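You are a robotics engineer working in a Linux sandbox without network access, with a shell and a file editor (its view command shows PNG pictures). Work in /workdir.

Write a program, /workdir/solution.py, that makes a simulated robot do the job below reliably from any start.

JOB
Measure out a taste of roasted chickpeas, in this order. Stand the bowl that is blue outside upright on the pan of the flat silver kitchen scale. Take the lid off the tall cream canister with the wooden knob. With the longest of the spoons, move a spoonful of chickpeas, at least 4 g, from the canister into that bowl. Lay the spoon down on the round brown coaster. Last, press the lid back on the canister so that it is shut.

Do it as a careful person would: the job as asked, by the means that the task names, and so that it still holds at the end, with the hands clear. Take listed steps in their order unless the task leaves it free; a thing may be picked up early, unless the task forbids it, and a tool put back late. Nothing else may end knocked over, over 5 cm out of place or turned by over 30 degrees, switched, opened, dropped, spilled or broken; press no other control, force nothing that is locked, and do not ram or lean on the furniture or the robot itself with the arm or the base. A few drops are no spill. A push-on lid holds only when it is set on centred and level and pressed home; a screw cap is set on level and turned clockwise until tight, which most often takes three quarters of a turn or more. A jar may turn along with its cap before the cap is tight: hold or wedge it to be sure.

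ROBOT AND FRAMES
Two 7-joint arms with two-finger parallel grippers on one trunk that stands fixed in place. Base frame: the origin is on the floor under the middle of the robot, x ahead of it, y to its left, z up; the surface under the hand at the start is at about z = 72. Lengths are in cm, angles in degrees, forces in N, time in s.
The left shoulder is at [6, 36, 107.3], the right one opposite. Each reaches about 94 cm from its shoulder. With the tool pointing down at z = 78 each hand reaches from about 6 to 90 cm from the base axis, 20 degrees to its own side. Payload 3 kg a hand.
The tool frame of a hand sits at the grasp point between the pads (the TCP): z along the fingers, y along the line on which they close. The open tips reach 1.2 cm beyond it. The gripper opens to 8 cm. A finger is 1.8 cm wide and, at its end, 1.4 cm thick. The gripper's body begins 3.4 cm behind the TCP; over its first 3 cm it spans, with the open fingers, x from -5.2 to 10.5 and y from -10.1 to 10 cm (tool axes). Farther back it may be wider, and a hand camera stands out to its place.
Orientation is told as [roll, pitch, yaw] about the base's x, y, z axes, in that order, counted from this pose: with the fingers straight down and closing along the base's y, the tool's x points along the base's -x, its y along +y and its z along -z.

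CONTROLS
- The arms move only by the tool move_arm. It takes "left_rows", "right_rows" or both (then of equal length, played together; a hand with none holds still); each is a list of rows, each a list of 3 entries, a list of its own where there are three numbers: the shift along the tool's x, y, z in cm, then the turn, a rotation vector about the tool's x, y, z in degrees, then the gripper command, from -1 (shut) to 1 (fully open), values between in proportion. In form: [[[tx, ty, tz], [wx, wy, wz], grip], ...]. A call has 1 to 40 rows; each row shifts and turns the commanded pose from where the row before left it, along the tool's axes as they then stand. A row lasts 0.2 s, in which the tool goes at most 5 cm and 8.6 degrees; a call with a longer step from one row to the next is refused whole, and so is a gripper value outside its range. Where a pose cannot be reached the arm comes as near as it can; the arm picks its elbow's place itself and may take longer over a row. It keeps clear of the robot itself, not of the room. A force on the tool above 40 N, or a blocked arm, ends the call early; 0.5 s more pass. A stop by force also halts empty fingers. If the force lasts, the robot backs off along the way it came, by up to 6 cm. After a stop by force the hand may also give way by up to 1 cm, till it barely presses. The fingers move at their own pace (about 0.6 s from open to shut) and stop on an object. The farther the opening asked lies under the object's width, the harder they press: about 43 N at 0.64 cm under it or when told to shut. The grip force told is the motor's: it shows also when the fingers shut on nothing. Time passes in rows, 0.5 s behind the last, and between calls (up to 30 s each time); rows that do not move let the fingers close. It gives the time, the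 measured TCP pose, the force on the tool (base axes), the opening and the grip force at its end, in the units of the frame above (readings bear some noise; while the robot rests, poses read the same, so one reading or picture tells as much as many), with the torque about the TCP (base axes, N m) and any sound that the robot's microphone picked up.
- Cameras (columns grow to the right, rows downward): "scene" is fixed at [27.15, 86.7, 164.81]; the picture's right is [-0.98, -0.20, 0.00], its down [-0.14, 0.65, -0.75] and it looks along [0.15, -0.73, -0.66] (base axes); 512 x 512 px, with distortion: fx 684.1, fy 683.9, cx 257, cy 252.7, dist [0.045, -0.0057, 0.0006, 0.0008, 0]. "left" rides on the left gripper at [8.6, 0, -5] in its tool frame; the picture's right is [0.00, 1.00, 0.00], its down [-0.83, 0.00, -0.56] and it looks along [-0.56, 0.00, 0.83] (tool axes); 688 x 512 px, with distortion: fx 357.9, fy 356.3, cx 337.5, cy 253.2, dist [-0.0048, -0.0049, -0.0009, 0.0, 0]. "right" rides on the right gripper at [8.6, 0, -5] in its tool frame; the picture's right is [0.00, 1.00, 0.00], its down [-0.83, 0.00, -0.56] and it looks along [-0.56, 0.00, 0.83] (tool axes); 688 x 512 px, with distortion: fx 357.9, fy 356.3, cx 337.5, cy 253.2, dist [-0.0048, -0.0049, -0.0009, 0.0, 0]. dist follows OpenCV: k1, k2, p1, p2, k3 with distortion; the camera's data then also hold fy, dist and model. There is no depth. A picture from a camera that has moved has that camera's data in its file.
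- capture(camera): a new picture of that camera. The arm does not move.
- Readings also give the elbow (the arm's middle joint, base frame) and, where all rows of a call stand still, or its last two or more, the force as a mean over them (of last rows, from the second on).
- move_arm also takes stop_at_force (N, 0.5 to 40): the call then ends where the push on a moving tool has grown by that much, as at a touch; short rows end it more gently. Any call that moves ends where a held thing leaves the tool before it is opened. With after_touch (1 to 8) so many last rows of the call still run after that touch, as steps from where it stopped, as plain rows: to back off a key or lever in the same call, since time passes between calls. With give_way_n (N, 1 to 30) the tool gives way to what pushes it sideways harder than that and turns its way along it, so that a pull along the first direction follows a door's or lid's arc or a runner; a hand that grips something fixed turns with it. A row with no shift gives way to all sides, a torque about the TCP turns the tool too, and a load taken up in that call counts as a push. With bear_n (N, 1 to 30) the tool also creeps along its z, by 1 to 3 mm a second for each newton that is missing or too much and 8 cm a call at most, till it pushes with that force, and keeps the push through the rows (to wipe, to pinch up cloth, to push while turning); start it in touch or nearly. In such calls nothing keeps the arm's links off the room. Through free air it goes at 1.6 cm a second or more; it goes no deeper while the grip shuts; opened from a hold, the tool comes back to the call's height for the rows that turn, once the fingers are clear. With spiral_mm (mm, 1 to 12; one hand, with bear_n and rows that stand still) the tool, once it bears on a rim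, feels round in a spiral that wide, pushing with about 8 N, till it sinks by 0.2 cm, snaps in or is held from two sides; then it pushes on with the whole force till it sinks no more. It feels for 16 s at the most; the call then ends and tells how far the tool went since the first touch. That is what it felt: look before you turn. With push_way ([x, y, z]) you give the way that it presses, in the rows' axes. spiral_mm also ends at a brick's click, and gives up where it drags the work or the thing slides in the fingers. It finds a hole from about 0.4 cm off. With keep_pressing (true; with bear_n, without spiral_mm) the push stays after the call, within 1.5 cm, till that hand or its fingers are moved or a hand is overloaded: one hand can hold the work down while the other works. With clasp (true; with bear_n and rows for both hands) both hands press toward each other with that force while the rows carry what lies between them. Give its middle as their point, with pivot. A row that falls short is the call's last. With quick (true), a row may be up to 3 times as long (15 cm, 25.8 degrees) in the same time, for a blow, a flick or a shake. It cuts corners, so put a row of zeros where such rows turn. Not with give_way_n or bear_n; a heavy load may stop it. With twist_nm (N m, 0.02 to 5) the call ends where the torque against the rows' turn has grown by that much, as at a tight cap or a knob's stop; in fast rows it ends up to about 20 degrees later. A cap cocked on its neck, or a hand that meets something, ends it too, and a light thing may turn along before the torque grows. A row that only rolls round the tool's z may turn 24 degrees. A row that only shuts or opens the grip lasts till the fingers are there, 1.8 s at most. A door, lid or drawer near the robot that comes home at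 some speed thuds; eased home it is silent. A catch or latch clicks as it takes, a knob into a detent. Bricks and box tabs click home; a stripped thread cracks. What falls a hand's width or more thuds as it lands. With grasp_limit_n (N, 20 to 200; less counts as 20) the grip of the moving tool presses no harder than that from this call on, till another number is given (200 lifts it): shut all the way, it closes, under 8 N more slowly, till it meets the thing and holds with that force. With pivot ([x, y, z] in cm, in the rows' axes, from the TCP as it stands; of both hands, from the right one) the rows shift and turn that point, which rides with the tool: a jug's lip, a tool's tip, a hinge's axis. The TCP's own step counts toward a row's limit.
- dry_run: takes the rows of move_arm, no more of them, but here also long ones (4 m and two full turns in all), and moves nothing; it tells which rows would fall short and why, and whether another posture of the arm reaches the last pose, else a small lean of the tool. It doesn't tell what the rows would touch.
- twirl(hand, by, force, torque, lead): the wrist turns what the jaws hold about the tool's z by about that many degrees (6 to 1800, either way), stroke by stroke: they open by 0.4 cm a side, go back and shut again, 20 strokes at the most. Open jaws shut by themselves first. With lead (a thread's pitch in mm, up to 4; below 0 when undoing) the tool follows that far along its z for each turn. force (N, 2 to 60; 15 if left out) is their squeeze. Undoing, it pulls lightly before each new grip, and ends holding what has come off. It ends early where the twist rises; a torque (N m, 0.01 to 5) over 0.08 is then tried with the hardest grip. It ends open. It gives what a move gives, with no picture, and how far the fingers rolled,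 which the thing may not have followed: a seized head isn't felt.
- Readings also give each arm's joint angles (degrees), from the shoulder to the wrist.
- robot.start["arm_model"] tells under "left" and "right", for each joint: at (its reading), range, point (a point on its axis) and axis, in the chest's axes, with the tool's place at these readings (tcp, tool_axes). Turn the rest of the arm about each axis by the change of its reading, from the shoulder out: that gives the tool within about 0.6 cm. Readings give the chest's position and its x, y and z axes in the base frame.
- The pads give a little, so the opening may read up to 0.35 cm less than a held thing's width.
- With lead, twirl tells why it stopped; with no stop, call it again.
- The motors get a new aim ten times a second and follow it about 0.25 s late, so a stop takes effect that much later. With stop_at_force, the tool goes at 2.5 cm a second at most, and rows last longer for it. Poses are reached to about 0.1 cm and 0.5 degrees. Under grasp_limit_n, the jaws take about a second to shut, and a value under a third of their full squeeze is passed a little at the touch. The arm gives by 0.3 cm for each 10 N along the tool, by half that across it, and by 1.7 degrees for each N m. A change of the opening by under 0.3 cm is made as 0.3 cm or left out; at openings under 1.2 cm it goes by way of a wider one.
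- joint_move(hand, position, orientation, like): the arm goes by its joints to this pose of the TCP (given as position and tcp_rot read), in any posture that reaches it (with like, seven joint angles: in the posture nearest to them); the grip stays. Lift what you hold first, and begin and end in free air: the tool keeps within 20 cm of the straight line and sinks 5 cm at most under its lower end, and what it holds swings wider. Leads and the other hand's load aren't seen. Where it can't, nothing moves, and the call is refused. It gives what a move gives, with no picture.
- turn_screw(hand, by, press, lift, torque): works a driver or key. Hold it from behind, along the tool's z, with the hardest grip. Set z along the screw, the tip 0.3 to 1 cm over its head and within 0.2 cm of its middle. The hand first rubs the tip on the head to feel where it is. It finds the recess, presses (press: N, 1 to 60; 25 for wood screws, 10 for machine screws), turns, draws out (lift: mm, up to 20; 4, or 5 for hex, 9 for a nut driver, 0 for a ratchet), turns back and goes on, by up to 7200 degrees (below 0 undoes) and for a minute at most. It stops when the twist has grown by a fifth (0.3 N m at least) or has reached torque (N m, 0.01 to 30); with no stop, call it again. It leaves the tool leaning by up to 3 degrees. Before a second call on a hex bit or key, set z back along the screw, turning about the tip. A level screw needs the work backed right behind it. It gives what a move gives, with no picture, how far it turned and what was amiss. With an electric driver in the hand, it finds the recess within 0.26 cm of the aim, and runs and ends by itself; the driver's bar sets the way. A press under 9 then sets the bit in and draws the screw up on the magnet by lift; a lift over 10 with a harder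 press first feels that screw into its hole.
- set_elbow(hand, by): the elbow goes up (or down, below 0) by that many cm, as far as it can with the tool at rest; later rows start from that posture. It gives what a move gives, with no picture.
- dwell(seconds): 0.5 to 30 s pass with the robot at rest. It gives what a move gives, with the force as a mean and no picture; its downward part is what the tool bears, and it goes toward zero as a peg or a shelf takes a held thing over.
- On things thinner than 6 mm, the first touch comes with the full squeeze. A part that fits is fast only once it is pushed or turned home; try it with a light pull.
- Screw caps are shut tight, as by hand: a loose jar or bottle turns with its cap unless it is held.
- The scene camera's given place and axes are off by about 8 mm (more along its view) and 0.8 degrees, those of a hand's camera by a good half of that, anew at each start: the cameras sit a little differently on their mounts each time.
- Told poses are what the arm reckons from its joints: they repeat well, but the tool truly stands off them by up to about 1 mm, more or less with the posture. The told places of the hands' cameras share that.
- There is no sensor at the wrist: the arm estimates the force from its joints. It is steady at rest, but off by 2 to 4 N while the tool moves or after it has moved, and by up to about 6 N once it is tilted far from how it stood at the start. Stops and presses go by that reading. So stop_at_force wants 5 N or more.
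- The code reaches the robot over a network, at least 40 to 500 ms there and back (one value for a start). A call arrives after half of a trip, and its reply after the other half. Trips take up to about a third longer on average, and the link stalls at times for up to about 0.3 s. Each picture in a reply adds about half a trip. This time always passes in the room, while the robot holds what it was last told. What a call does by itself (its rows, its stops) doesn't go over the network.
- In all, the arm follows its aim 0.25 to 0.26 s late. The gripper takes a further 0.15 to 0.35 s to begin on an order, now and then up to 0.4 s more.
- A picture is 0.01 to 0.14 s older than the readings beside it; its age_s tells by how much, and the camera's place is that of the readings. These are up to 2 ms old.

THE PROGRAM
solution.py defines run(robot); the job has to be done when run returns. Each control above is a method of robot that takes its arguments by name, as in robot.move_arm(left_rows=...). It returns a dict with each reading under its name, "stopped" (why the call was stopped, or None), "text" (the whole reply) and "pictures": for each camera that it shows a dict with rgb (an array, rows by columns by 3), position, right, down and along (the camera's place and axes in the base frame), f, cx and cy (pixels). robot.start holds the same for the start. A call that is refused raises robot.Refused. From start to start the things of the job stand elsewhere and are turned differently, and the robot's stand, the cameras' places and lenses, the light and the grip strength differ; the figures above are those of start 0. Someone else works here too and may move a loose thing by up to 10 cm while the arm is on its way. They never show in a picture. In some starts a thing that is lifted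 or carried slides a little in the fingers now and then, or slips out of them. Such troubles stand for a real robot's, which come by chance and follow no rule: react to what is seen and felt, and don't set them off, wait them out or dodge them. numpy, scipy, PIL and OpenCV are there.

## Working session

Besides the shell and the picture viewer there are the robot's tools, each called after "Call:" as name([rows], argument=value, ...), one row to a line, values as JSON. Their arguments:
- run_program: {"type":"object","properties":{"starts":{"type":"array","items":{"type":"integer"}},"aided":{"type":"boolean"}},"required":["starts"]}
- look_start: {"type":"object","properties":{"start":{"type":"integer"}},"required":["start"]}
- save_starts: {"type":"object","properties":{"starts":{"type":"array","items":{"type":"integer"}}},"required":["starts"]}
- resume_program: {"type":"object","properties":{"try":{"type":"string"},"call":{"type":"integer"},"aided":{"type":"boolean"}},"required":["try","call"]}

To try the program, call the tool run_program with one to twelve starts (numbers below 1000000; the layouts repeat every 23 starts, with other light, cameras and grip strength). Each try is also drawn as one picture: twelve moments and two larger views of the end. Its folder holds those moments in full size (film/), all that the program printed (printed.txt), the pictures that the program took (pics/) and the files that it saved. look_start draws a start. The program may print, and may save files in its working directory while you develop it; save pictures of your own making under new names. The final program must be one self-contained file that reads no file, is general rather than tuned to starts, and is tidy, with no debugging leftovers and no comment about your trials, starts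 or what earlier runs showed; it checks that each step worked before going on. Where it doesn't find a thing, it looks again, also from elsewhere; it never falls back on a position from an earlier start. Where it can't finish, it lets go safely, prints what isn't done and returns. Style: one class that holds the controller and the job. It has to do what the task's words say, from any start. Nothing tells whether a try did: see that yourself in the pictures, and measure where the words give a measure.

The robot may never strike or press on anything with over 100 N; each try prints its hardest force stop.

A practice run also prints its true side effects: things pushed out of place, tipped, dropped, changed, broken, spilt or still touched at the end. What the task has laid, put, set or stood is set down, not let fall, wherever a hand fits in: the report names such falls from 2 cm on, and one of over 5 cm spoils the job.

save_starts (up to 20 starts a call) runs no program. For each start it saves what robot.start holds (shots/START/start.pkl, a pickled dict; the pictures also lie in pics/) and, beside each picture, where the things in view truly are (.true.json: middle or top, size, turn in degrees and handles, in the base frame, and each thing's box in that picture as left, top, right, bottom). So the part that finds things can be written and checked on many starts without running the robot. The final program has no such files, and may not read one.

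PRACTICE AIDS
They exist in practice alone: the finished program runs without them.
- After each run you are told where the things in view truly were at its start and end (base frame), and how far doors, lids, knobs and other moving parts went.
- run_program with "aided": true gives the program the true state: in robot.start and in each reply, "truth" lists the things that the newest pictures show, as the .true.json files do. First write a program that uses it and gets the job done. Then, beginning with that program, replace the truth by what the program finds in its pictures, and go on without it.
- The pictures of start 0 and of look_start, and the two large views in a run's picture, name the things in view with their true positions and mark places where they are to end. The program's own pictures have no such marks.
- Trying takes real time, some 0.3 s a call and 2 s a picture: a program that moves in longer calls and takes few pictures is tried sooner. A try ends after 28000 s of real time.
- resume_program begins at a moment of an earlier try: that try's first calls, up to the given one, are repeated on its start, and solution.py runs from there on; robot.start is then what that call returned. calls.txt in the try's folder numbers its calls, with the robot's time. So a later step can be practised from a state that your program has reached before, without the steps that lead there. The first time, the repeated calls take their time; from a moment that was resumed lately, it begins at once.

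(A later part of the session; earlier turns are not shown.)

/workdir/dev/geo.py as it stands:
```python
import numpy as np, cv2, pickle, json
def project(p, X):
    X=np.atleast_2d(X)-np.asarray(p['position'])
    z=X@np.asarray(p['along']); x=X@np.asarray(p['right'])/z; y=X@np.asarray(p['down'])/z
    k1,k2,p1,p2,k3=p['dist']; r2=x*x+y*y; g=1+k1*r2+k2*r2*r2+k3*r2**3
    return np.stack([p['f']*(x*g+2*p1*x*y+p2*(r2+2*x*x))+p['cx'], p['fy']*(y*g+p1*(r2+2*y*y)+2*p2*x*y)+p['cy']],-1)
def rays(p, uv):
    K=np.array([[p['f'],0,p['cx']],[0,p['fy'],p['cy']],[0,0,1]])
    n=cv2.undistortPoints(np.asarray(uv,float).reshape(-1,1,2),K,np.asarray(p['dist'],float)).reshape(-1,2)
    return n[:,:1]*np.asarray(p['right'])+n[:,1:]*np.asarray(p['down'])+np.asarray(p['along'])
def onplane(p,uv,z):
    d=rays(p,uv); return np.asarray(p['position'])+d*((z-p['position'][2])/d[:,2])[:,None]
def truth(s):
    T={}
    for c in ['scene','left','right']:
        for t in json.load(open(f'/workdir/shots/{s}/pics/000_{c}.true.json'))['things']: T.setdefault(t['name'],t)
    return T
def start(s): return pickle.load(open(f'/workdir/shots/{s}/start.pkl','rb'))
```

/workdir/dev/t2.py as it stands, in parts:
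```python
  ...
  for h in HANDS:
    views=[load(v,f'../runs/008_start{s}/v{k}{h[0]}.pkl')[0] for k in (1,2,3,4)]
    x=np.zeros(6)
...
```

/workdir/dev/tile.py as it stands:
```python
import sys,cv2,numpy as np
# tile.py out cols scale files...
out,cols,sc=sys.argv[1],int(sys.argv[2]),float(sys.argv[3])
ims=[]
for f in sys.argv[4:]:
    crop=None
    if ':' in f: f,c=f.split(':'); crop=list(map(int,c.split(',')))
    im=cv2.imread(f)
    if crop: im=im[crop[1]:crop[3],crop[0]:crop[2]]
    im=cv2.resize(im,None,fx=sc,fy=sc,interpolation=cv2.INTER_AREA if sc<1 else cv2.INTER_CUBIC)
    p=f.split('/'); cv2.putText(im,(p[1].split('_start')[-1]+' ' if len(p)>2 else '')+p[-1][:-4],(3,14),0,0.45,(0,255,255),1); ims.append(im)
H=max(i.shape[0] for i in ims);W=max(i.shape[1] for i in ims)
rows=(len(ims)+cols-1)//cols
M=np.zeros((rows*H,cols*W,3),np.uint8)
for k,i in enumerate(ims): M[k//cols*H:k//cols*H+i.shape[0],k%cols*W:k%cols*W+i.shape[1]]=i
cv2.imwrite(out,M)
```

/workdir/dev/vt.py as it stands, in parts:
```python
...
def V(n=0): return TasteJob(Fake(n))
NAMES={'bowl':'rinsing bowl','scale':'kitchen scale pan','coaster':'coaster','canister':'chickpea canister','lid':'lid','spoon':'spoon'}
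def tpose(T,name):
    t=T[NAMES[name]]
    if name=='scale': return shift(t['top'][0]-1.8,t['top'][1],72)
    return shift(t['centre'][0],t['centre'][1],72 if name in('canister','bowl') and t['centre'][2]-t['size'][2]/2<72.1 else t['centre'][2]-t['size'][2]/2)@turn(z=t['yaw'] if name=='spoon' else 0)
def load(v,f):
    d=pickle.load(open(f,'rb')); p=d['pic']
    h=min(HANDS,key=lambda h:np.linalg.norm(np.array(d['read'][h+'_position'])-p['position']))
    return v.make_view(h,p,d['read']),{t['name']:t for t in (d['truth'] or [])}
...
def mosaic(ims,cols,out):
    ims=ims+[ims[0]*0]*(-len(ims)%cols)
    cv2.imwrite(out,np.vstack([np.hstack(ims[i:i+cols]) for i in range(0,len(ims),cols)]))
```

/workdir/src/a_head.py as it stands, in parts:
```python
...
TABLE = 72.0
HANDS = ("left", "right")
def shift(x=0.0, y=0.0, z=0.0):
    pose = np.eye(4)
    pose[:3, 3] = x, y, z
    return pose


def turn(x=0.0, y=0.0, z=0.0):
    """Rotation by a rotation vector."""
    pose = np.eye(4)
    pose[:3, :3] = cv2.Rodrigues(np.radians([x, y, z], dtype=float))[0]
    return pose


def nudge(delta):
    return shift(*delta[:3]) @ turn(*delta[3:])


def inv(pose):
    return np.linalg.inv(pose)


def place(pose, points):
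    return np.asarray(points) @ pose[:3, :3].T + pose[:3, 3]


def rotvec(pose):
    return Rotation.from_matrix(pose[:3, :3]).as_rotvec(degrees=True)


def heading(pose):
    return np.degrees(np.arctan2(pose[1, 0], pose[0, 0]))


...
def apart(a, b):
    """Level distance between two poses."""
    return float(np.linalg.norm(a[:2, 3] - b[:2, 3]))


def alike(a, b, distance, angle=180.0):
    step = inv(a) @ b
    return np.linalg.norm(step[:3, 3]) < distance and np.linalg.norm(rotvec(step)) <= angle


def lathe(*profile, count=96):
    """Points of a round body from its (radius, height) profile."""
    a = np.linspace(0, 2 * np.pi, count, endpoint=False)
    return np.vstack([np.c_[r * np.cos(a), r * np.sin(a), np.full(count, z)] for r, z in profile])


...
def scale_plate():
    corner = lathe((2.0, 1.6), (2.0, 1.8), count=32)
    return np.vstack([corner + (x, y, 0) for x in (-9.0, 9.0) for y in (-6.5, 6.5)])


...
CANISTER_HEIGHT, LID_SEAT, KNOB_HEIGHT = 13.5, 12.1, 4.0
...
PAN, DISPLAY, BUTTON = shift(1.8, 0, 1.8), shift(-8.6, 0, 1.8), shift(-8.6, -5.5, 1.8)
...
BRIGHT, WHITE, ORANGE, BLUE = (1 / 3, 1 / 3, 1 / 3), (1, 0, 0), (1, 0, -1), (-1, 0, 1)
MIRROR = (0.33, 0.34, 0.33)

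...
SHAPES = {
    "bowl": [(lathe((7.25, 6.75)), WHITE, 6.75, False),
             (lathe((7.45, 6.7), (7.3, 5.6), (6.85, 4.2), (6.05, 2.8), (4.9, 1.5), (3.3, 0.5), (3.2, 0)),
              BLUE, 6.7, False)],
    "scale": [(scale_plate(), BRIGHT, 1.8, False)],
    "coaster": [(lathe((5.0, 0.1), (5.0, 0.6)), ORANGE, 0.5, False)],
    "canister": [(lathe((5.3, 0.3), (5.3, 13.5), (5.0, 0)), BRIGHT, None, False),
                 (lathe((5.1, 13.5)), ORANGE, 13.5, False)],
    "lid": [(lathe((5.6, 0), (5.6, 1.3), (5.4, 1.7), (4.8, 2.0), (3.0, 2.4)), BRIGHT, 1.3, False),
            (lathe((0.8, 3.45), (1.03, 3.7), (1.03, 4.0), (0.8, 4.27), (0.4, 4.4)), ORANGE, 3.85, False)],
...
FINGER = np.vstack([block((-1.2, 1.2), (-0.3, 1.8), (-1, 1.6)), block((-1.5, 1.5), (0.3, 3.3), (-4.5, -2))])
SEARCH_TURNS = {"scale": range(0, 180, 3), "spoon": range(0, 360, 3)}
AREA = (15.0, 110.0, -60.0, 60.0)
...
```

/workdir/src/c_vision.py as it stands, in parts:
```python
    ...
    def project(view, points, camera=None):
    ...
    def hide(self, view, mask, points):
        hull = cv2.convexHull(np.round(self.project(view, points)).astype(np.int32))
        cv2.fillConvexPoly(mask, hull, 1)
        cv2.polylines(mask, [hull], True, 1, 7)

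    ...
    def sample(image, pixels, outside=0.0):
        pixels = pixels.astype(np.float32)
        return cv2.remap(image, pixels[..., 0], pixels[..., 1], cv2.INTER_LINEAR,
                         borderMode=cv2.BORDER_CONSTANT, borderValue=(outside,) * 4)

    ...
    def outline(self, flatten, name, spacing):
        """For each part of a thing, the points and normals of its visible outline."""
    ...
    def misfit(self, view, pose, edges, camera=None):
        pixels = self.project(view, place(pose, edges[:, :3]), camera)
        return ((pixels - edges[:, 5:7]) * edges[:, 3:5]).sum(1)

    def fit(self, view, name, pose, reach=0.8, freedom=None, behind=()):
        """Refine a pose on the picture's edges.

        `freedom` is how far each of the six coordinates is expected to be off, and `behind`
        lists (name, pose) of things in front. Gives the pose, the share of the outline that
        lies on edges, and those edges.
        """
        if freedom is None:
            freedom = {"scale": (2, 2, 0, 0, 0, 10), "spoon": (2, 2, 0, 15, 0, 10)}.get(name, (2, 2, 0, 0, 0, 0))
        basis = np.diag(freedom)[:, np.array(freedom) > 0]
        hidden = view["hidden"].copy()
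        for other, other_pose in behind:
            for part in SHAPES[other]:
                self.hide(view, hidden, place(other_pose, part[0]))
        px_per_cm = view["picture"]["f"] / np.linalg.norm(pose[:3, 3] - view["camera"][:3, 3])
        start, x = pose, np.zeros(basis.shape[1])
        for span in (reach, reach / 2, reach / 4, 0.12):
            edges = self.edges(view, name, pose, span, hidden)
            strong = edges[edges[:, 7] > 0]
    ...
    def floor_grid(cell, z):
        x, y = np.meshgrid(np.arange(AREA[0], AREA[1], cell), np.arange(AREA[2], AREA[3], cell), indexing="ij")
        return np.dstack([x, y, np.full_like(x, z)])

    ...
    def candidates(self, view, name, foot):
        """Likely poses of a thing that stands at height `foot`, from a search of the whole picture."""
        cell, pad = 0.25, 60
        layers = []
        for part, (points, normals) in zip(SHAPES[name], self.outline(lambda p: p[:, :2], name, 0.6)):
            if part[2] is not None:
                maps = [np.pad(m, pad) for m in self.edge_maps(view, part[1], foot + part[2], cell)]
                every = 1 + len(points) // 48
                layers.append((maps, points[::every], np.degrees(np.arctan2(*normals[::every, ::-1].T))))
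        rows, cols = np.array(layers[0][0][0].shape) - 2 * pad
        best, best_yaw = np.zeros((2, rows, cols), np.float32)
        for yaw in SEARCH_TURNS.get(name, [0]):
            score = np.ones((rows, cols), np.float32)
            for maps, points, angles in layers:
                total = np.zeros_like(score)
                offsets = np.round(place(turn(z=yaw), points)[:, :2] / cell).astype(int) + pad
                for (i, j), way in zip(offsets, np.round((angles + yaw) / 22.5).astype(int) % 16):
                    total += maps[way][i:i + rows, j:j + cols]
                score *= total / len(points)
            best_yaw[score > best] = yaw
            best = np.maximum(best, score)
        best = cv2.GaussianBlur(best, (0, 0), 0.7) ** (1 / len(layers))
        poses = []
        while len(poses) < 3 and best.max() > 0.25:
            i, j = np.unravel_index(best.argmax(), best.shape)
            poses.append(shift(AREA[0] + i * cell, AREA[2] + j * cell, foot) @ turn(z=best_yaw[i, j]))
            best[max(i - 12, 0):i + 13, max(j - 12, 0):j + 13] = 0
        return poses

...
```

View /workdir/dev/m0.png

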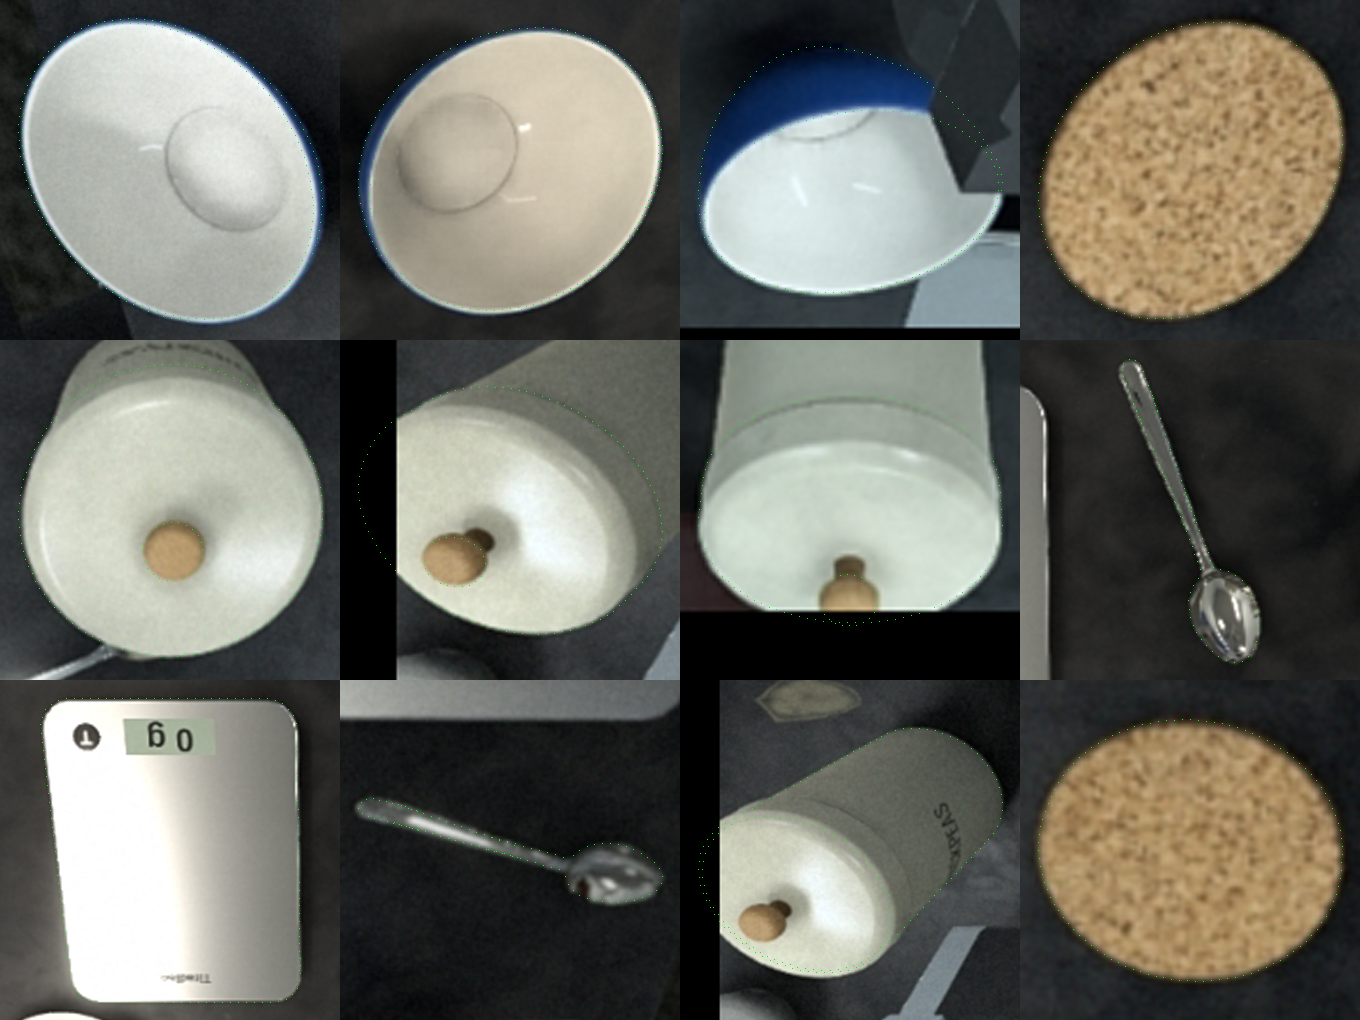

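```bash
cd /workdir; python3 - <<'E'
p='src/a_head.py'
s=open(p).read()
s=s.replace("lathe((7.25, 6.75)), WHITE, 6.75","lathe((7.38, 6.8)), WHITE, 6.8")
s=s.replace("lathe((7.45, 6.7), (7.3, 5.6), (6.85, 4.2), (6.05, 2.8), (4.9, 1.5), (3.3, 0.5), (3.2, 0))","lathe((7.57, 6.7), (7.38, 5.6), (6.85, 4.2), (6.0, 2.8), (4.75, 1.5), (3.3, 0.5), (3.2, 0))")
s=s.replace('''"scale": [(scale_plate(), BRIGHT, 1.8, False)],''','''"scale": [(scale_plate(), BRIGHT, 1.8, False), (place(BUTTON, lathe((1.0, 0.2))), DARK, 2.0, False)],''')
s=s.replace("MIRROR = (0.33, 0.34, 0.33)","DARK, MIRROR = (-1, 0, 0), (0.33, 0.34, 0.33)")
s=s.replace("lathe((5.3, 0.3), (5.3, 13.5), (5.0, 0))","lathe((5.3, 0), (5.3, 13.5))")
s=s.replace("lathe((5.0, 0.1), (5.0, 0.6))","lathe((4.97, 0.1), (4.97, 0.6))")
s=s.replace("lathe((5.6, 0), (5.6, 1.3)","lathe((5.57, 0), (5.57, 1.3)")
s=s.replace('"scale": range(0, 180, 3)','"scale": range(0, 360, 3)')
s+='''# How far a thing's six coordinates may be off when its outline is fitted.
FREEDOM = {"scale": (2, 2, 0, 0, 0, 10), "spoon": (2, 2, 0, 15, 0, 10), "bowl": (2, 2, 0, 0, 0, 0),
           "coaster": (2, 2, 0, 0, 0, 0), "canister": (2, 2, 0, 0, 0, 0), "lid": (2, 2, 0, 0, 0, 0)}
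'''
open(p,'w').write(s)
p='src/c_vision.py'
s=open(p).read()
s=s.replace('''        if freedom is None:
            freedom = {"scale": (2, 2, 0, 0, 0, 10), "spoon": (2, 2, 0, 15, 0, 10)}.get(name, (2, 2, 0, 0, 0, 0))
        basis = np.diag(freedom)[:, np.array(freedom) > 0]
''','''        freedom = np.add(FREEDOM[name], slack)
        basis = np.diag(freedom)[:, freedom > 0]
''')
s=s.replace("reach=0.8, freedom=None, behind=()","reach=0.8, slack=0, behind=()")
s=s.replace('''        `freedom` is how far each of the six coordinates is expected to be off, and `behind`
''','''        `slack` adds to how far each of the six coordinates may be off, and `behind`
''')
s=s.replace('''            poses.append(shift(AREA[0] + i * cell, AREA[2] + j * cell, foot) @ turn(z=best_yaw[i, j]))
''','''            pose = shift(AREA[0] + i * cell, AREA[2] + j * cell, foot) @ turn(z=best_yaw[i, j])
            poses.append((float(best[i, j]), pose))
''')
s+='''
    def identify(self, views):
        """Place each thing where the pictures agree best that it stands."""
        for name in ("bowl", "scale", "coaster", "spoon", "lid"):
            foot = TABLE + LID_SEAT * (name == "lid")
            finds = [find for view in views for find in self.candidates(view, name, foot)]
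            merits = [sum(score ** 4 for score, other in finds if alike(pose, other, 3.0, 20.0)) for _, pose in finds]
            if max(merits, default=0) > 0.1:
                leader = finds[np.argmax(merits)][1]
                self.things[name] = max((find for find in finds if alike(leader, find[1], 3.0, 20.0)),
                                        key=lambda find: find[0])[1]
        if "lid" in self.things:
            self.things["canister"] = self.things["lid"] @ shift(z=-LID_SEAT)

    def calibrate(self, views):
        """Correct both cameras' mounts, and the things' poses, so that all pictures agree."""
        names = [name for name in self.things if name != "canister"]
        spread = np.concatenate([(0.4, 0.4, 0.4, 0.3, 0.3, 0.3)] * 2 + [FREEDOM[name] for name in names])
        start, x = [np.eye(4), np.eye(4)] + [self.things[name] for name in names], np.zeros((spread > 0).sum())

        def poses(x):
            deltas = np.zeros(len(spread))
            deltas[spread > 0] = x * spread[spread > 0]
            return dict(zip([*HANDS, *names], (p @ nudge(d) for p, d in zip(start, deltas.reshape(-1, 6)))))

        def errors(x):
            now = poses(x)
            return np.concatenate([self.misfit(view, now[name], edges, view["told"] @ now[view["hand"]])
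                                   for view, name, edges in seen] + [3 * x])

        for reach in (2.0, 0.8):
            seen = []
            for view, name in itertools.product(views, names):
                _, support, edges = self.fit(view, name, self.things[name], reach, (0, 0, 0.4 * reach, 0, 0, 0))
                if support > 0.5:
                    seen.append((view, name, edges))
            x = optimize.least_squares(errors, x, loss="soft_l1", f_scale=reach, max_nfev=12).x
            found = poses(x)
            self.mount_error = {hand: found.pop(hand) for hand in HANDS}
            self.things.update(found, canister=found["lid"] @ shift(z=-LID_SEAT))
            for view in views:
                view["camera"] = view["told"] @ self.mount_error[view["hand"]]
'''
open(p,'w').write(s)
E
cd dev; cat > t4.py <<'E'
from vt import *
from collections import defaultdict
res=defaultdict(list); C={}
for s in [0,4,6,8,11,14,18,19]:
  v=V(s); T=truth(s)
  views=[load(v,f'../runs/008_start{s}/v{k}{h[0]}.pkl')[0] for k in (1,2,3) for h in HANDS]
  t0=time.time(); v.identify(views); t1=time.time(); v.calibrate(views); t2=time.time()
  print(s,f'{t1-t0:.1f}+{t2-t1:.1f}s',' '.join(f'{n[:3]}{(p-tpose(T,n))[:2,3].round(2)}' for n,p in v.things.items() if n!='canister'), rotvec(inv(tpose(T,'spoon'))@v.things['spoon']).round(), round(heading(v.things['scale']),1),[v.mount_error[h][:3,3].round(2).tolist() for h in HANDS])
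  C[s]=(v.mount_error,v.things)
  for w in views:
    for n,p in v.things.items():
        if n=='canister': continue
        e=v.edges(w,n,p,0.3,w['hidden']); e=e[e[:,7]>0]
        r=-v.misfit(w,p,e)*np.linalg.norm(place(p,e[:,:3])-w['told'][:3,3],axis=1)/357
        for a,b in zip(e,r): res[n,int(a[8]),round(a[2]) if n!='spoon' else round(a[0]/2)*2].append(b)
print('; '.join(f'{k} {len(res[k])} {np.percentile(res[k],[25,50,75]).round(2)}' for k in sorted(res) if len(res[k])>40))
pickle.dump(C,open('calib.pkl','wb'))
E
python3 t4.py
```

```text
0 7.6+0.7s bow[-0.02  0.02] sca[-0.12  0.06] coa[-0.07 -0.03] spo[-0.04  0.04] lid[-0.06  0.14] [-2.  0. -0.] -0.1 [[0.03, -0.18, 0.64], [-0.08, 0.62, -0.39]]
4 6.7+0.8s bow[0.09 0.  ] sca[ 0.09 -0.08] coa[0.13 0.05] spo[ 0.13 -0.03] lid[0.27 0.02] [-0.  0.  1.] -0.1 [[0.45, 0.0, -0.6], [0.59, 0.48, -0.57]]
6 6.6+0.9s bow[ 0.09 -0.09] sca[ 0.2  -0.06] coa[ 0.06 -0.01] spo[ 0.24 -0.1 ] lid[0.15 0.04] [-4. -0. -0.] 0.1 [[0.37, 0.18, -0.12], [0.26, -0.09, -0.33]]
8 7.3+0.8s bow[-0.01 -0.15] sca[ 0.15 -0.19] coa[ 0.02 -0.08] spo[ 0.17 -0.16] lid[ 0.02 -0.06] [-3. -0.  0.] 0.2 [[0.35, 0.35, 0.25], [-0.01, 0.14, 0.07]]
11 7.1+0.7s bow[0.12 0.14] sca[-0.09  0.06] coa[ 0.18 -0.08] spo[0.06 0.03] lid[0.12 0.09] [-4. -0. -0.] -0.3 [[0.54, 0.34, 0.69], [-0.02, 0.48, 0.09]]
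14 7.4+0.9s bow[ 0.03 -0.07] sca[0.12 0.  ] coa[-0.    0.01] spo[0.04 0.07] lid[0.08 0.04] [-4.  0.  0.] 0.1 [[-0.09, -0.2, 0.69], [0.53, 0.22, 0.29]]
18 7.7+0.8s bow[-0.04 -0.04] sca[ 0.   -0.07] coa[ 0.08 -0.03] spo[-0.09 -0.04] lid[0.   0.08] [-2.  0.  1.] -0.0 [[-0.25, 0.2, -1.27], [0.41, 0.49, -0.24]]
19 7.6+0.9s bow[-0.19 -0.06] sca[-0.17 -0.29] coa[-0.07 -0.17] spo[-0.14 -0.21] lid[-0.09  0.05] [-3. -0. -0.] 0.0 [[0.41, -0.49, 0.2], [0.53, 0.42, 0.17]]
('bowl', 0, 7) 3066 [-0.02  0.    0.03]; ('bowl', 1, 3) 144 [-0.04 -0.    0.03]; ('bowl', 1, 4) 281 [-0.04 -0.01  0.02]; ('bowl', 1, 5) 46 [-0.03 -0.01  0.03]; ('bowl', 1, 6) 338 [-0.02  0.02  0.05]; ('bowl', 1, 7) 1725 [0.03 0.07 0.12]; ('coaster', 0, 0) 865 [-0.07 -0.03  0.01]; ('coaster', 0, 1) 929 [-0.1  -0.04  0.01]; ('lid', 0, 0) 463 [-0.08 -0.01  0.03]; ('lid', 0, 1) 790 [-0.03 -0.01  0.01]; ('lid', 0, 2) 934 [-0.01  0.02  0.06]; ('lid', 1, 4) 756 [-0.06 -0.02  0.01]; ('scale', 0, 2) 4722 [-0.08 -0.03  0.  ]; ('scale', 1, 2) 563 [-0.15 -0.1  -0.01]; ('spoon', 0, 4) 314 [-0.11 -0.03  0.02]; ('spoon', 0, 6) 302 [-0.07 -0.01  0.08]; ('spoon', 0, 8) 325 [-0.06 -0.    0.04]; ('spoon', 0, 10) 149 [-0.2 -0.1  0. ]; ('spoon', 1, -10) 124 [0.   0.07 0.15]; ('spoon', 1, -8) 341 [0.01 0.06 0.12]; ('spoon', 1, -6) 242 [-0.04  0.03  0.11]; ('spoon', 2, -6) 264 [-0.01  0.04  0.12]; ('spoon', 2, -4) 270 [-0.02  0.03  0.1 ]; ('spoon', 2, -2) 283 [-0.03  0.02  0.06]; ('spoon', 2, 0) 203 [-0.01  0.03  0.08]; ('spoon', 3, -2) 101 [-0.03  0.    0.04]; ('spoon', 3, 0) 327 [-0.12 -0.02  0.02]; ('spoon', 3, 2) 340 [-0.16 -0.03  0.01]; ('spoon', 3, 4) 76 [0.01 0.06 0.1 ]
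```

```bash
cd /workdir; sed -i 's/lathe((1.0, 0.2))), DARK/lathe((0.92, 0.2))), DARK/; s/lathe((7.57, 6.7)/lathe((7.62, 6.7)/' src/a_head.py; cd dev; cat > t5.py <<'E'
from vt import *
from collections import defaultdict
C=pickle.load(open('calib.pkl','rb')); R=defaultdict(list)
for s in C:
  v=V(s); v.mount_error=C[s][0]; T=truth(s)
  for k in (1,2,3,4):
   for h in HANDS:
    view=load(v,f'../runs/008_start{s}/v{k}{h[0]}.pkl')[0]
    for n in ['bowl','scale','coaster','lid','spoon']:
        tp=tpose(T,n)
        for sc,p in v.candidates(view,n,tp[2,3]):
            p,q,e=v.fit(view,n,p)
            R[n,bool(alike(p,tp,1.0,20))].append((round(sc,2),round(q,2),len(e),f'{s}v{k}{h[0]}',round(apart(p,tp),1)))
for k in sorted(R):
    r=sorted(R[k],key=lambda a:a[0]*a[1],reverse=not k[1]); print(k,len(r),r[:7], np.median([a[:2] for a in r],axis=0))
E
python3 t5.py
```

```text
('bowl', False) 9 [(0.27, 0.25, 41, '11v1l', 38.2), (0.28, 0.2, 37, '8v2l', 35.8), (0.26, 0.21, 21, '19v3r', 28.8), (0.27, 0.19, 40, '0v2r', 33.5), (0.28, 0.18, 36, '18v2l', 40.1), (0.28, 0.17, 36, '0v2l', 35.7), (0.26, 0.17, 31, '11v2l', 35.1)] [0.27 0.18]
('bowl', True) 40 [(0.28, 0.0, 15, '11v1r', 0.7), (0.26, 0.75, 64, '0v3r', 0.1), (0.34, 0.82, 97, '4v4l', 0.2), (0.42, 0.74, 96, '19v3r', 0.3), (0.38, 0.88, 99, '18v4l', 0.1), (0.46, 0.75, 99, '6v3r', 0.1), (0.42, 0.85, 116, '14v4l', 0.3)] [0.62  0.865]
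('coaster', False) 55 [(0.25, 0.3, 20, '19v3l', 36.6), (0.26, 0.0, 18, '0v1l', 35.5), (0.28, 0.0, 12, '0v1r', 26.9), (0.27, 0.0, 12, '0v1r', 30.1), (0.26, 0.0, 18, '0v2l', 35.1), (0.27, 0.0, 12, '0v3l', 27.4), (0.28, 0.0, 7, '0v3r', 29.0)] [0.27 0.  ]
('coaster', True) 48 [(0.33, 0.0, 19, '0v1r', 0.8), (0.28, 0.0, 15, '0v3r', 0.7), (0.32, 0.0, 16, '4v2r', 0.4), (0.26, 0.0, 11, '8v4l', 0.4), (0.39, 0.48, 23, '19v3l', 0.3), (0.41, 0.62, 21, '19v4l', 0.5), (0.49, 0.56, 25, '11v1l', 0.2)] [0.765 1.   ]
('lid', False) 67 [(0.36, 0.25, 20, '6v4l', 44.0), (0.35, 0.25, 17, '4v4l', 51.7), (0.27, 0.32, 23, '14v4l', 68.1), (0.27, 0.3, 25, '14v4r', 3.5), (0.26, 0.26, 17, '14v4l', 63.2), (0.27, 0.25, 17, '0v4l', 49.3), (0.28, 0.24, 15, '8v4l', 44.5)] [0.27 0.  ]
('lid', True) 40 [(0.26, 0.25, 16, '8v1r', 0.7), (0.26, 0.67, 30, '0v4r', 0.1), (0.33, 0.65, 33, '8v4l', 0.6), (0.42, 0.74, 42, '8v3r', 0.4), (0.5, 0.64, 42, '6v4r', 0.4), (0.63, 0.51, 53, '14v1l', 0.1), (0.5, 0.7, 48, '4v2l', 0.3)] [0.755 0.74 ]
('scale', False) 158 [(0.43, 0.51, 51, '4v4l', 78.6), (0.44, 0.47, 47, '8v4l', 69.1), (0.45, 0.45, 46, '18v4l', 76.9), (0.45, 0.44, 57, '18v3l', 3.2), (0.42, 0.46, 45, '4v4l', 77.3), (0.46, 0.42, 78, '14v4r', 3.2), (0.48, 0.39, 51, '11v4r', 4.3)] [0.42 0.27]
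('scale', True) 34 [(0.61, 0.67, 100, '6v1l', 0.2), (0.72, 0.96, 99, '18v3l', 0.0), (0.94, 0.75, 117, '8v4r', 0.3), (0.73, 1.0, 97, '8v3l', 0.2), (0.88, 0.87, 141, '11v1l', 0.1), (0.77, 1.0, 107, '11v3l', 0.1), (0.87, 0.89, 161, '14v3r', 0.2)] [0.89 1.  ]
('spoon', False) 156 [(0.77, 0.67, 60, '18v2l', 54.2), (0.75, 0.67, 57, '0v1l', 56.2), (0.75, 0.67, 57, '18v1l', 56.7), (0.75, 0.66, 59, '19v2l', 47.5), (0.76, 0.65, 55, '4v2l', 56.1), (0.74, 0.66, 56, '4v1l', 57.1), (0.74, 0.65, 66, '4v2l', 53.0)] [0.61 0.44]
('spoon', True) 36 [(0.72, 0.72, 53, '6v4r', 0.4), (0.67, 0.83, 94, '8v2l', 0.2), (0.77, 0.8, 61, '0v3l', 0.2), (0.75, 0.84, 78, '11v4l', 0.1), (0.89, 0.73, 78, '11v1l', 0.2), (0.93, 0.71, 73, '18v1r', 0.1), (0.89, 0.76, 88, '14v1r', 0.1)] [0.905 0.89 ]
```

```bash
cd /workdir; cat >> src/c_vision.py <<'E'

    @staticmethod
    def covered(view):
        """Where a picture shows something other than the dark, plain table."""
        colour = cv2.GaussianBlur(view["log"], (0, 0), 1.5)
        colour -= np.median(colour[view["hidden"] == 0], axis=0)
        mask = (colour.mean(2) > 0.5) | (np.abs(colour[..., 0] - colour[..., 1]) > 0.1)
        return cv2.morphologyEx(mask.astype(np.uint8), cv2.MORPH_CLOSE, np.ones((13, 13), np.uint8))

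    def map_clutter(self, views):
        """Distance to whatever else stands around: the space through which no picture sees bare table."""
        cells = np.stack([self.floor_grid(CELL, TABLE + (k + 0.5) * CELL) for k in range(20)], 2)
        filled, empty = np.zeros((2, *cells.shape[:3]), int)
        for view in views:
            known = view["hidden"].copy()
            for name, pose in self.things.items():
                self.hide(view, known, place(pose, np.vstack([part[0] for part in SHAPES[name]])))
            pixels = self.project(view, cells).reshape(len(cells), -1, 2)
            seen, covered = (self.sample(mask, pixels).reshape(filled.shape) for mask in (1 - known, self.covered(view)))
            filled += seen & covered
            empty += seen & (1 - covered)
        labels, _ = ndimage.label((filled > 1) & (empty == 0))
        standing = np.isin(labels, labels[:, :, :2]) & (labels > 0)
        standing[[0, -1], [0, -1], 0] = True
        self.clutter = CELL * (ndimage.distance_transform_edt(~standing) - ndimage.distance_transform_edt(standing))
E
echo 'CELL = 1.25' >> src/a_head.py
cd dev; cat > t6.py <<'E'
from vt import *
C=pickle.load(open('calib.pkl','rb')); ims=[]; K={}
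for s in C:
  v=V(s); v.mount_error,v.things=C[s]
  views=[load(v,f'../runs/008_start{s}/v{k}{h[0]}.pkl')[0] for k in (1,2,3) for h in HANDS]
  v.map_clutter(views); K[s]=v.clutter
  occ=v.clutter<=0; H=(occ*np.arange(1,21)).max(2)*CELL
  im=cv2.applyColorMap((H*10).astype(np.uint8),cv2.COLORMAP_JET); im[H==0]=0
  im=cv2.resize(im,None,fx=3.5,fy=3.5,interpolation=cv2.INTER_NEAREST)
  for n,p in v.things.items():
     for pts,_ in v.outline(lambda p:p[:,:2],n,0.5):
        for q in place(p,pts): cv2.circle(im,(int((q[1]-AREA[2])/CELL*3.5),int((q[0]-AREA[0])/CELL*3.5)),0,(255,255,255))
  cv2.putText(im,str(s),(5,15),0,0.5,(255,255,255)); ims.append(im)
  if s in (14,):
     extra=[cv2.resize(np.where(v.covered(w)[...,None]>0,w['picture']['rgb'][...,::-1]//2+np.uint8([0,100,0]),w['picture']['rgb'][...,::-1]),im.shape[1::-1]) for w in views[2:]]
mosaic(ims+extra,4,'m0.png'); pickle.dump(K,open('clutter.pkl','wb'))
E
python3 t6.py
```

```text
(no output)
```

View /workdir/dev/m0.png

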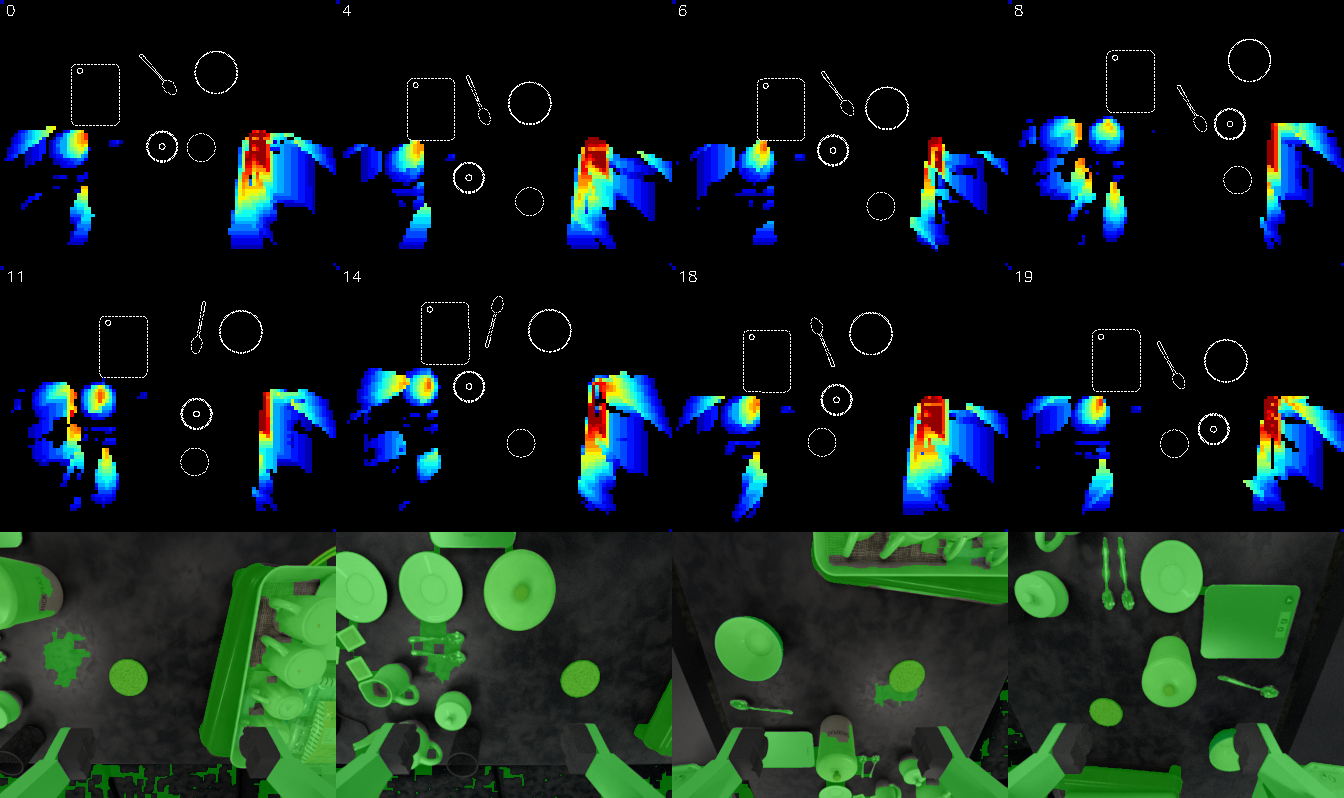

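```bash
cd /workdir; python3 - <<'E'
p='src/c_vision.py'
s=open(p).read()
s=s.replace('''        return cv2.morphologyEx(mask.astype(np.uint8), cv2.MORPH_CLOSE, np.ones((13, 13), np.uint8))
''','''        labels, _ = ndimage.label(1 - cv2.morphologyEx(np.uint8(mask), cv2.MORPH_CLOSE, np.ones((13, 13), np.uint8)))
        return np.uint8(labels != np.bincount(labels[labels > 0]).argmax())
''')
s=s.replace("(filled > 1) & (empty == 0)","(filled > 0) & (empty == 0)")
open(p,'w').write(s)
E
cd dev; python3 t6.py
```

```text
(no output)
```

View /workdir/dev/m0.png

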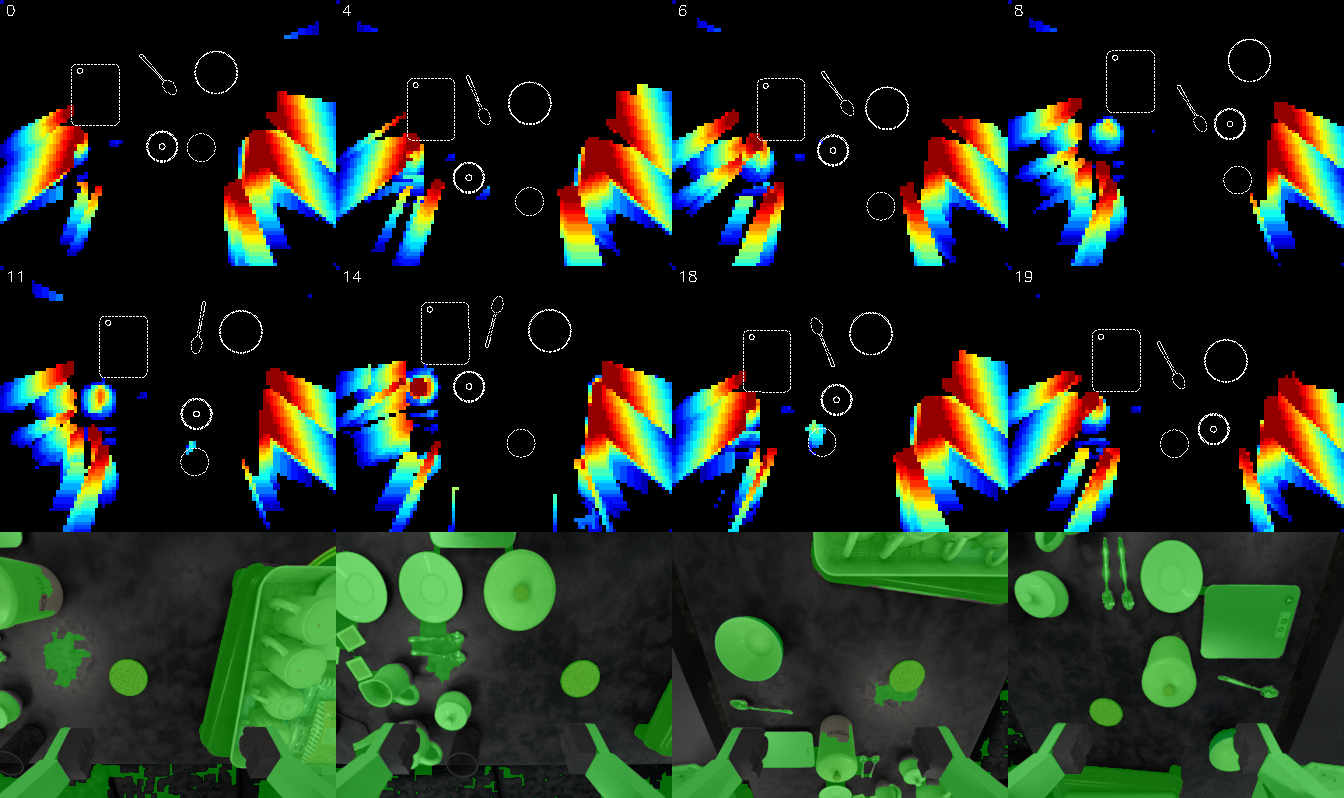

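```bash
cd /workdir; python3 - <<'E'
p='src/c_vision.py'
s=open(p).read()
s=s.replace("(filled > 0) & (empty == 0)","(filled > 1) & (empty == 0)")
s=s.replace('''        standing[[0, -1], [0, -1], 0] = True
''','''        for level in range(1, cells.shape[2]):
            standing[..., level] |= standing[..., level - 1] & (empty[..., level] == 0) & (filled[..., level] > 0)
        standing[0, 0, 0] = True
''')
open(p,'w').write(s)
E
cd dev; sed -i 's/mosaic(ims+extra/mosaic(ims/' t6.py; python3 t6.py
```

```text
(no output)
```

View /workdir/dev/m0.png

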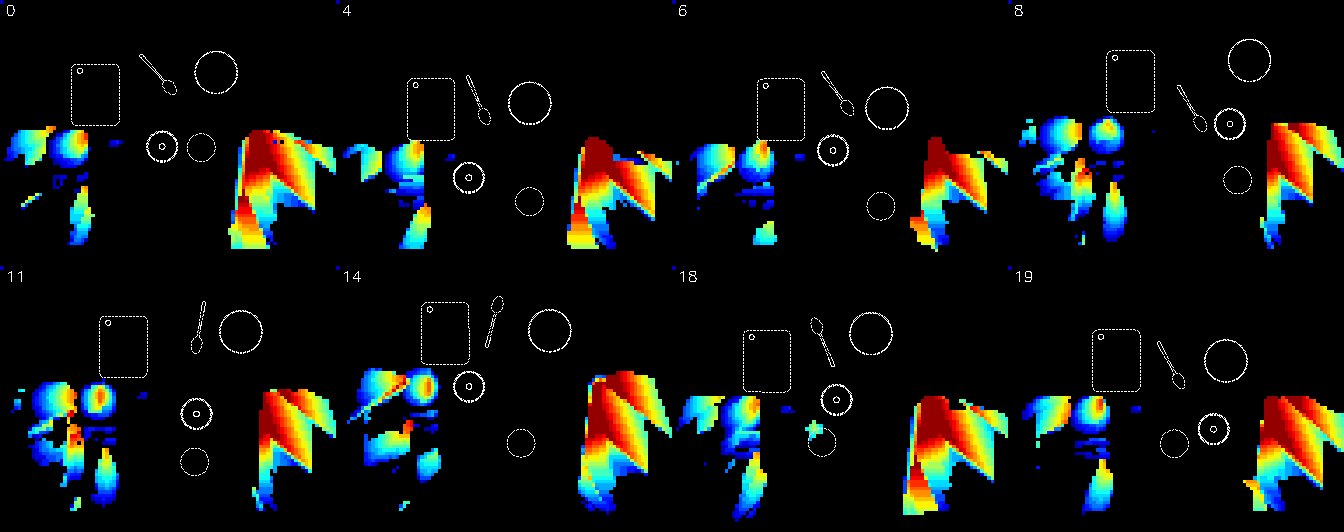

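```bash
cd /workdir; sed -i 's/colour.mean(2) > 0.5)/colour.mean(2) > 0.7)/; s/ \& (empty\[..., level\] == 0) \& (filled\[..., level\] > 0)/ \& (empty[..., level] == 0)/' src/c_vision.py; cd dev; python3 t6.py; cd ..; python3 dev/tile.py dev/m1.png 3 0.66 runs/003_start0/a_in1.png runs/003_start0/a_in2.png runs/004_start0/b_grip.png runs/004_start0/b_set.png runs/007_start1/kup.png runs/007_start2/k4.png; python3 -c "
import cv2,numpy as np
a=cv2.imread('dev/m0.png');b=cv2.imread('dev/m1.png');cv2.imwrite('dev/m0.png',np.vstack([a,b[:,:a.shape[1]]]))"
```

```text
(no output)
```

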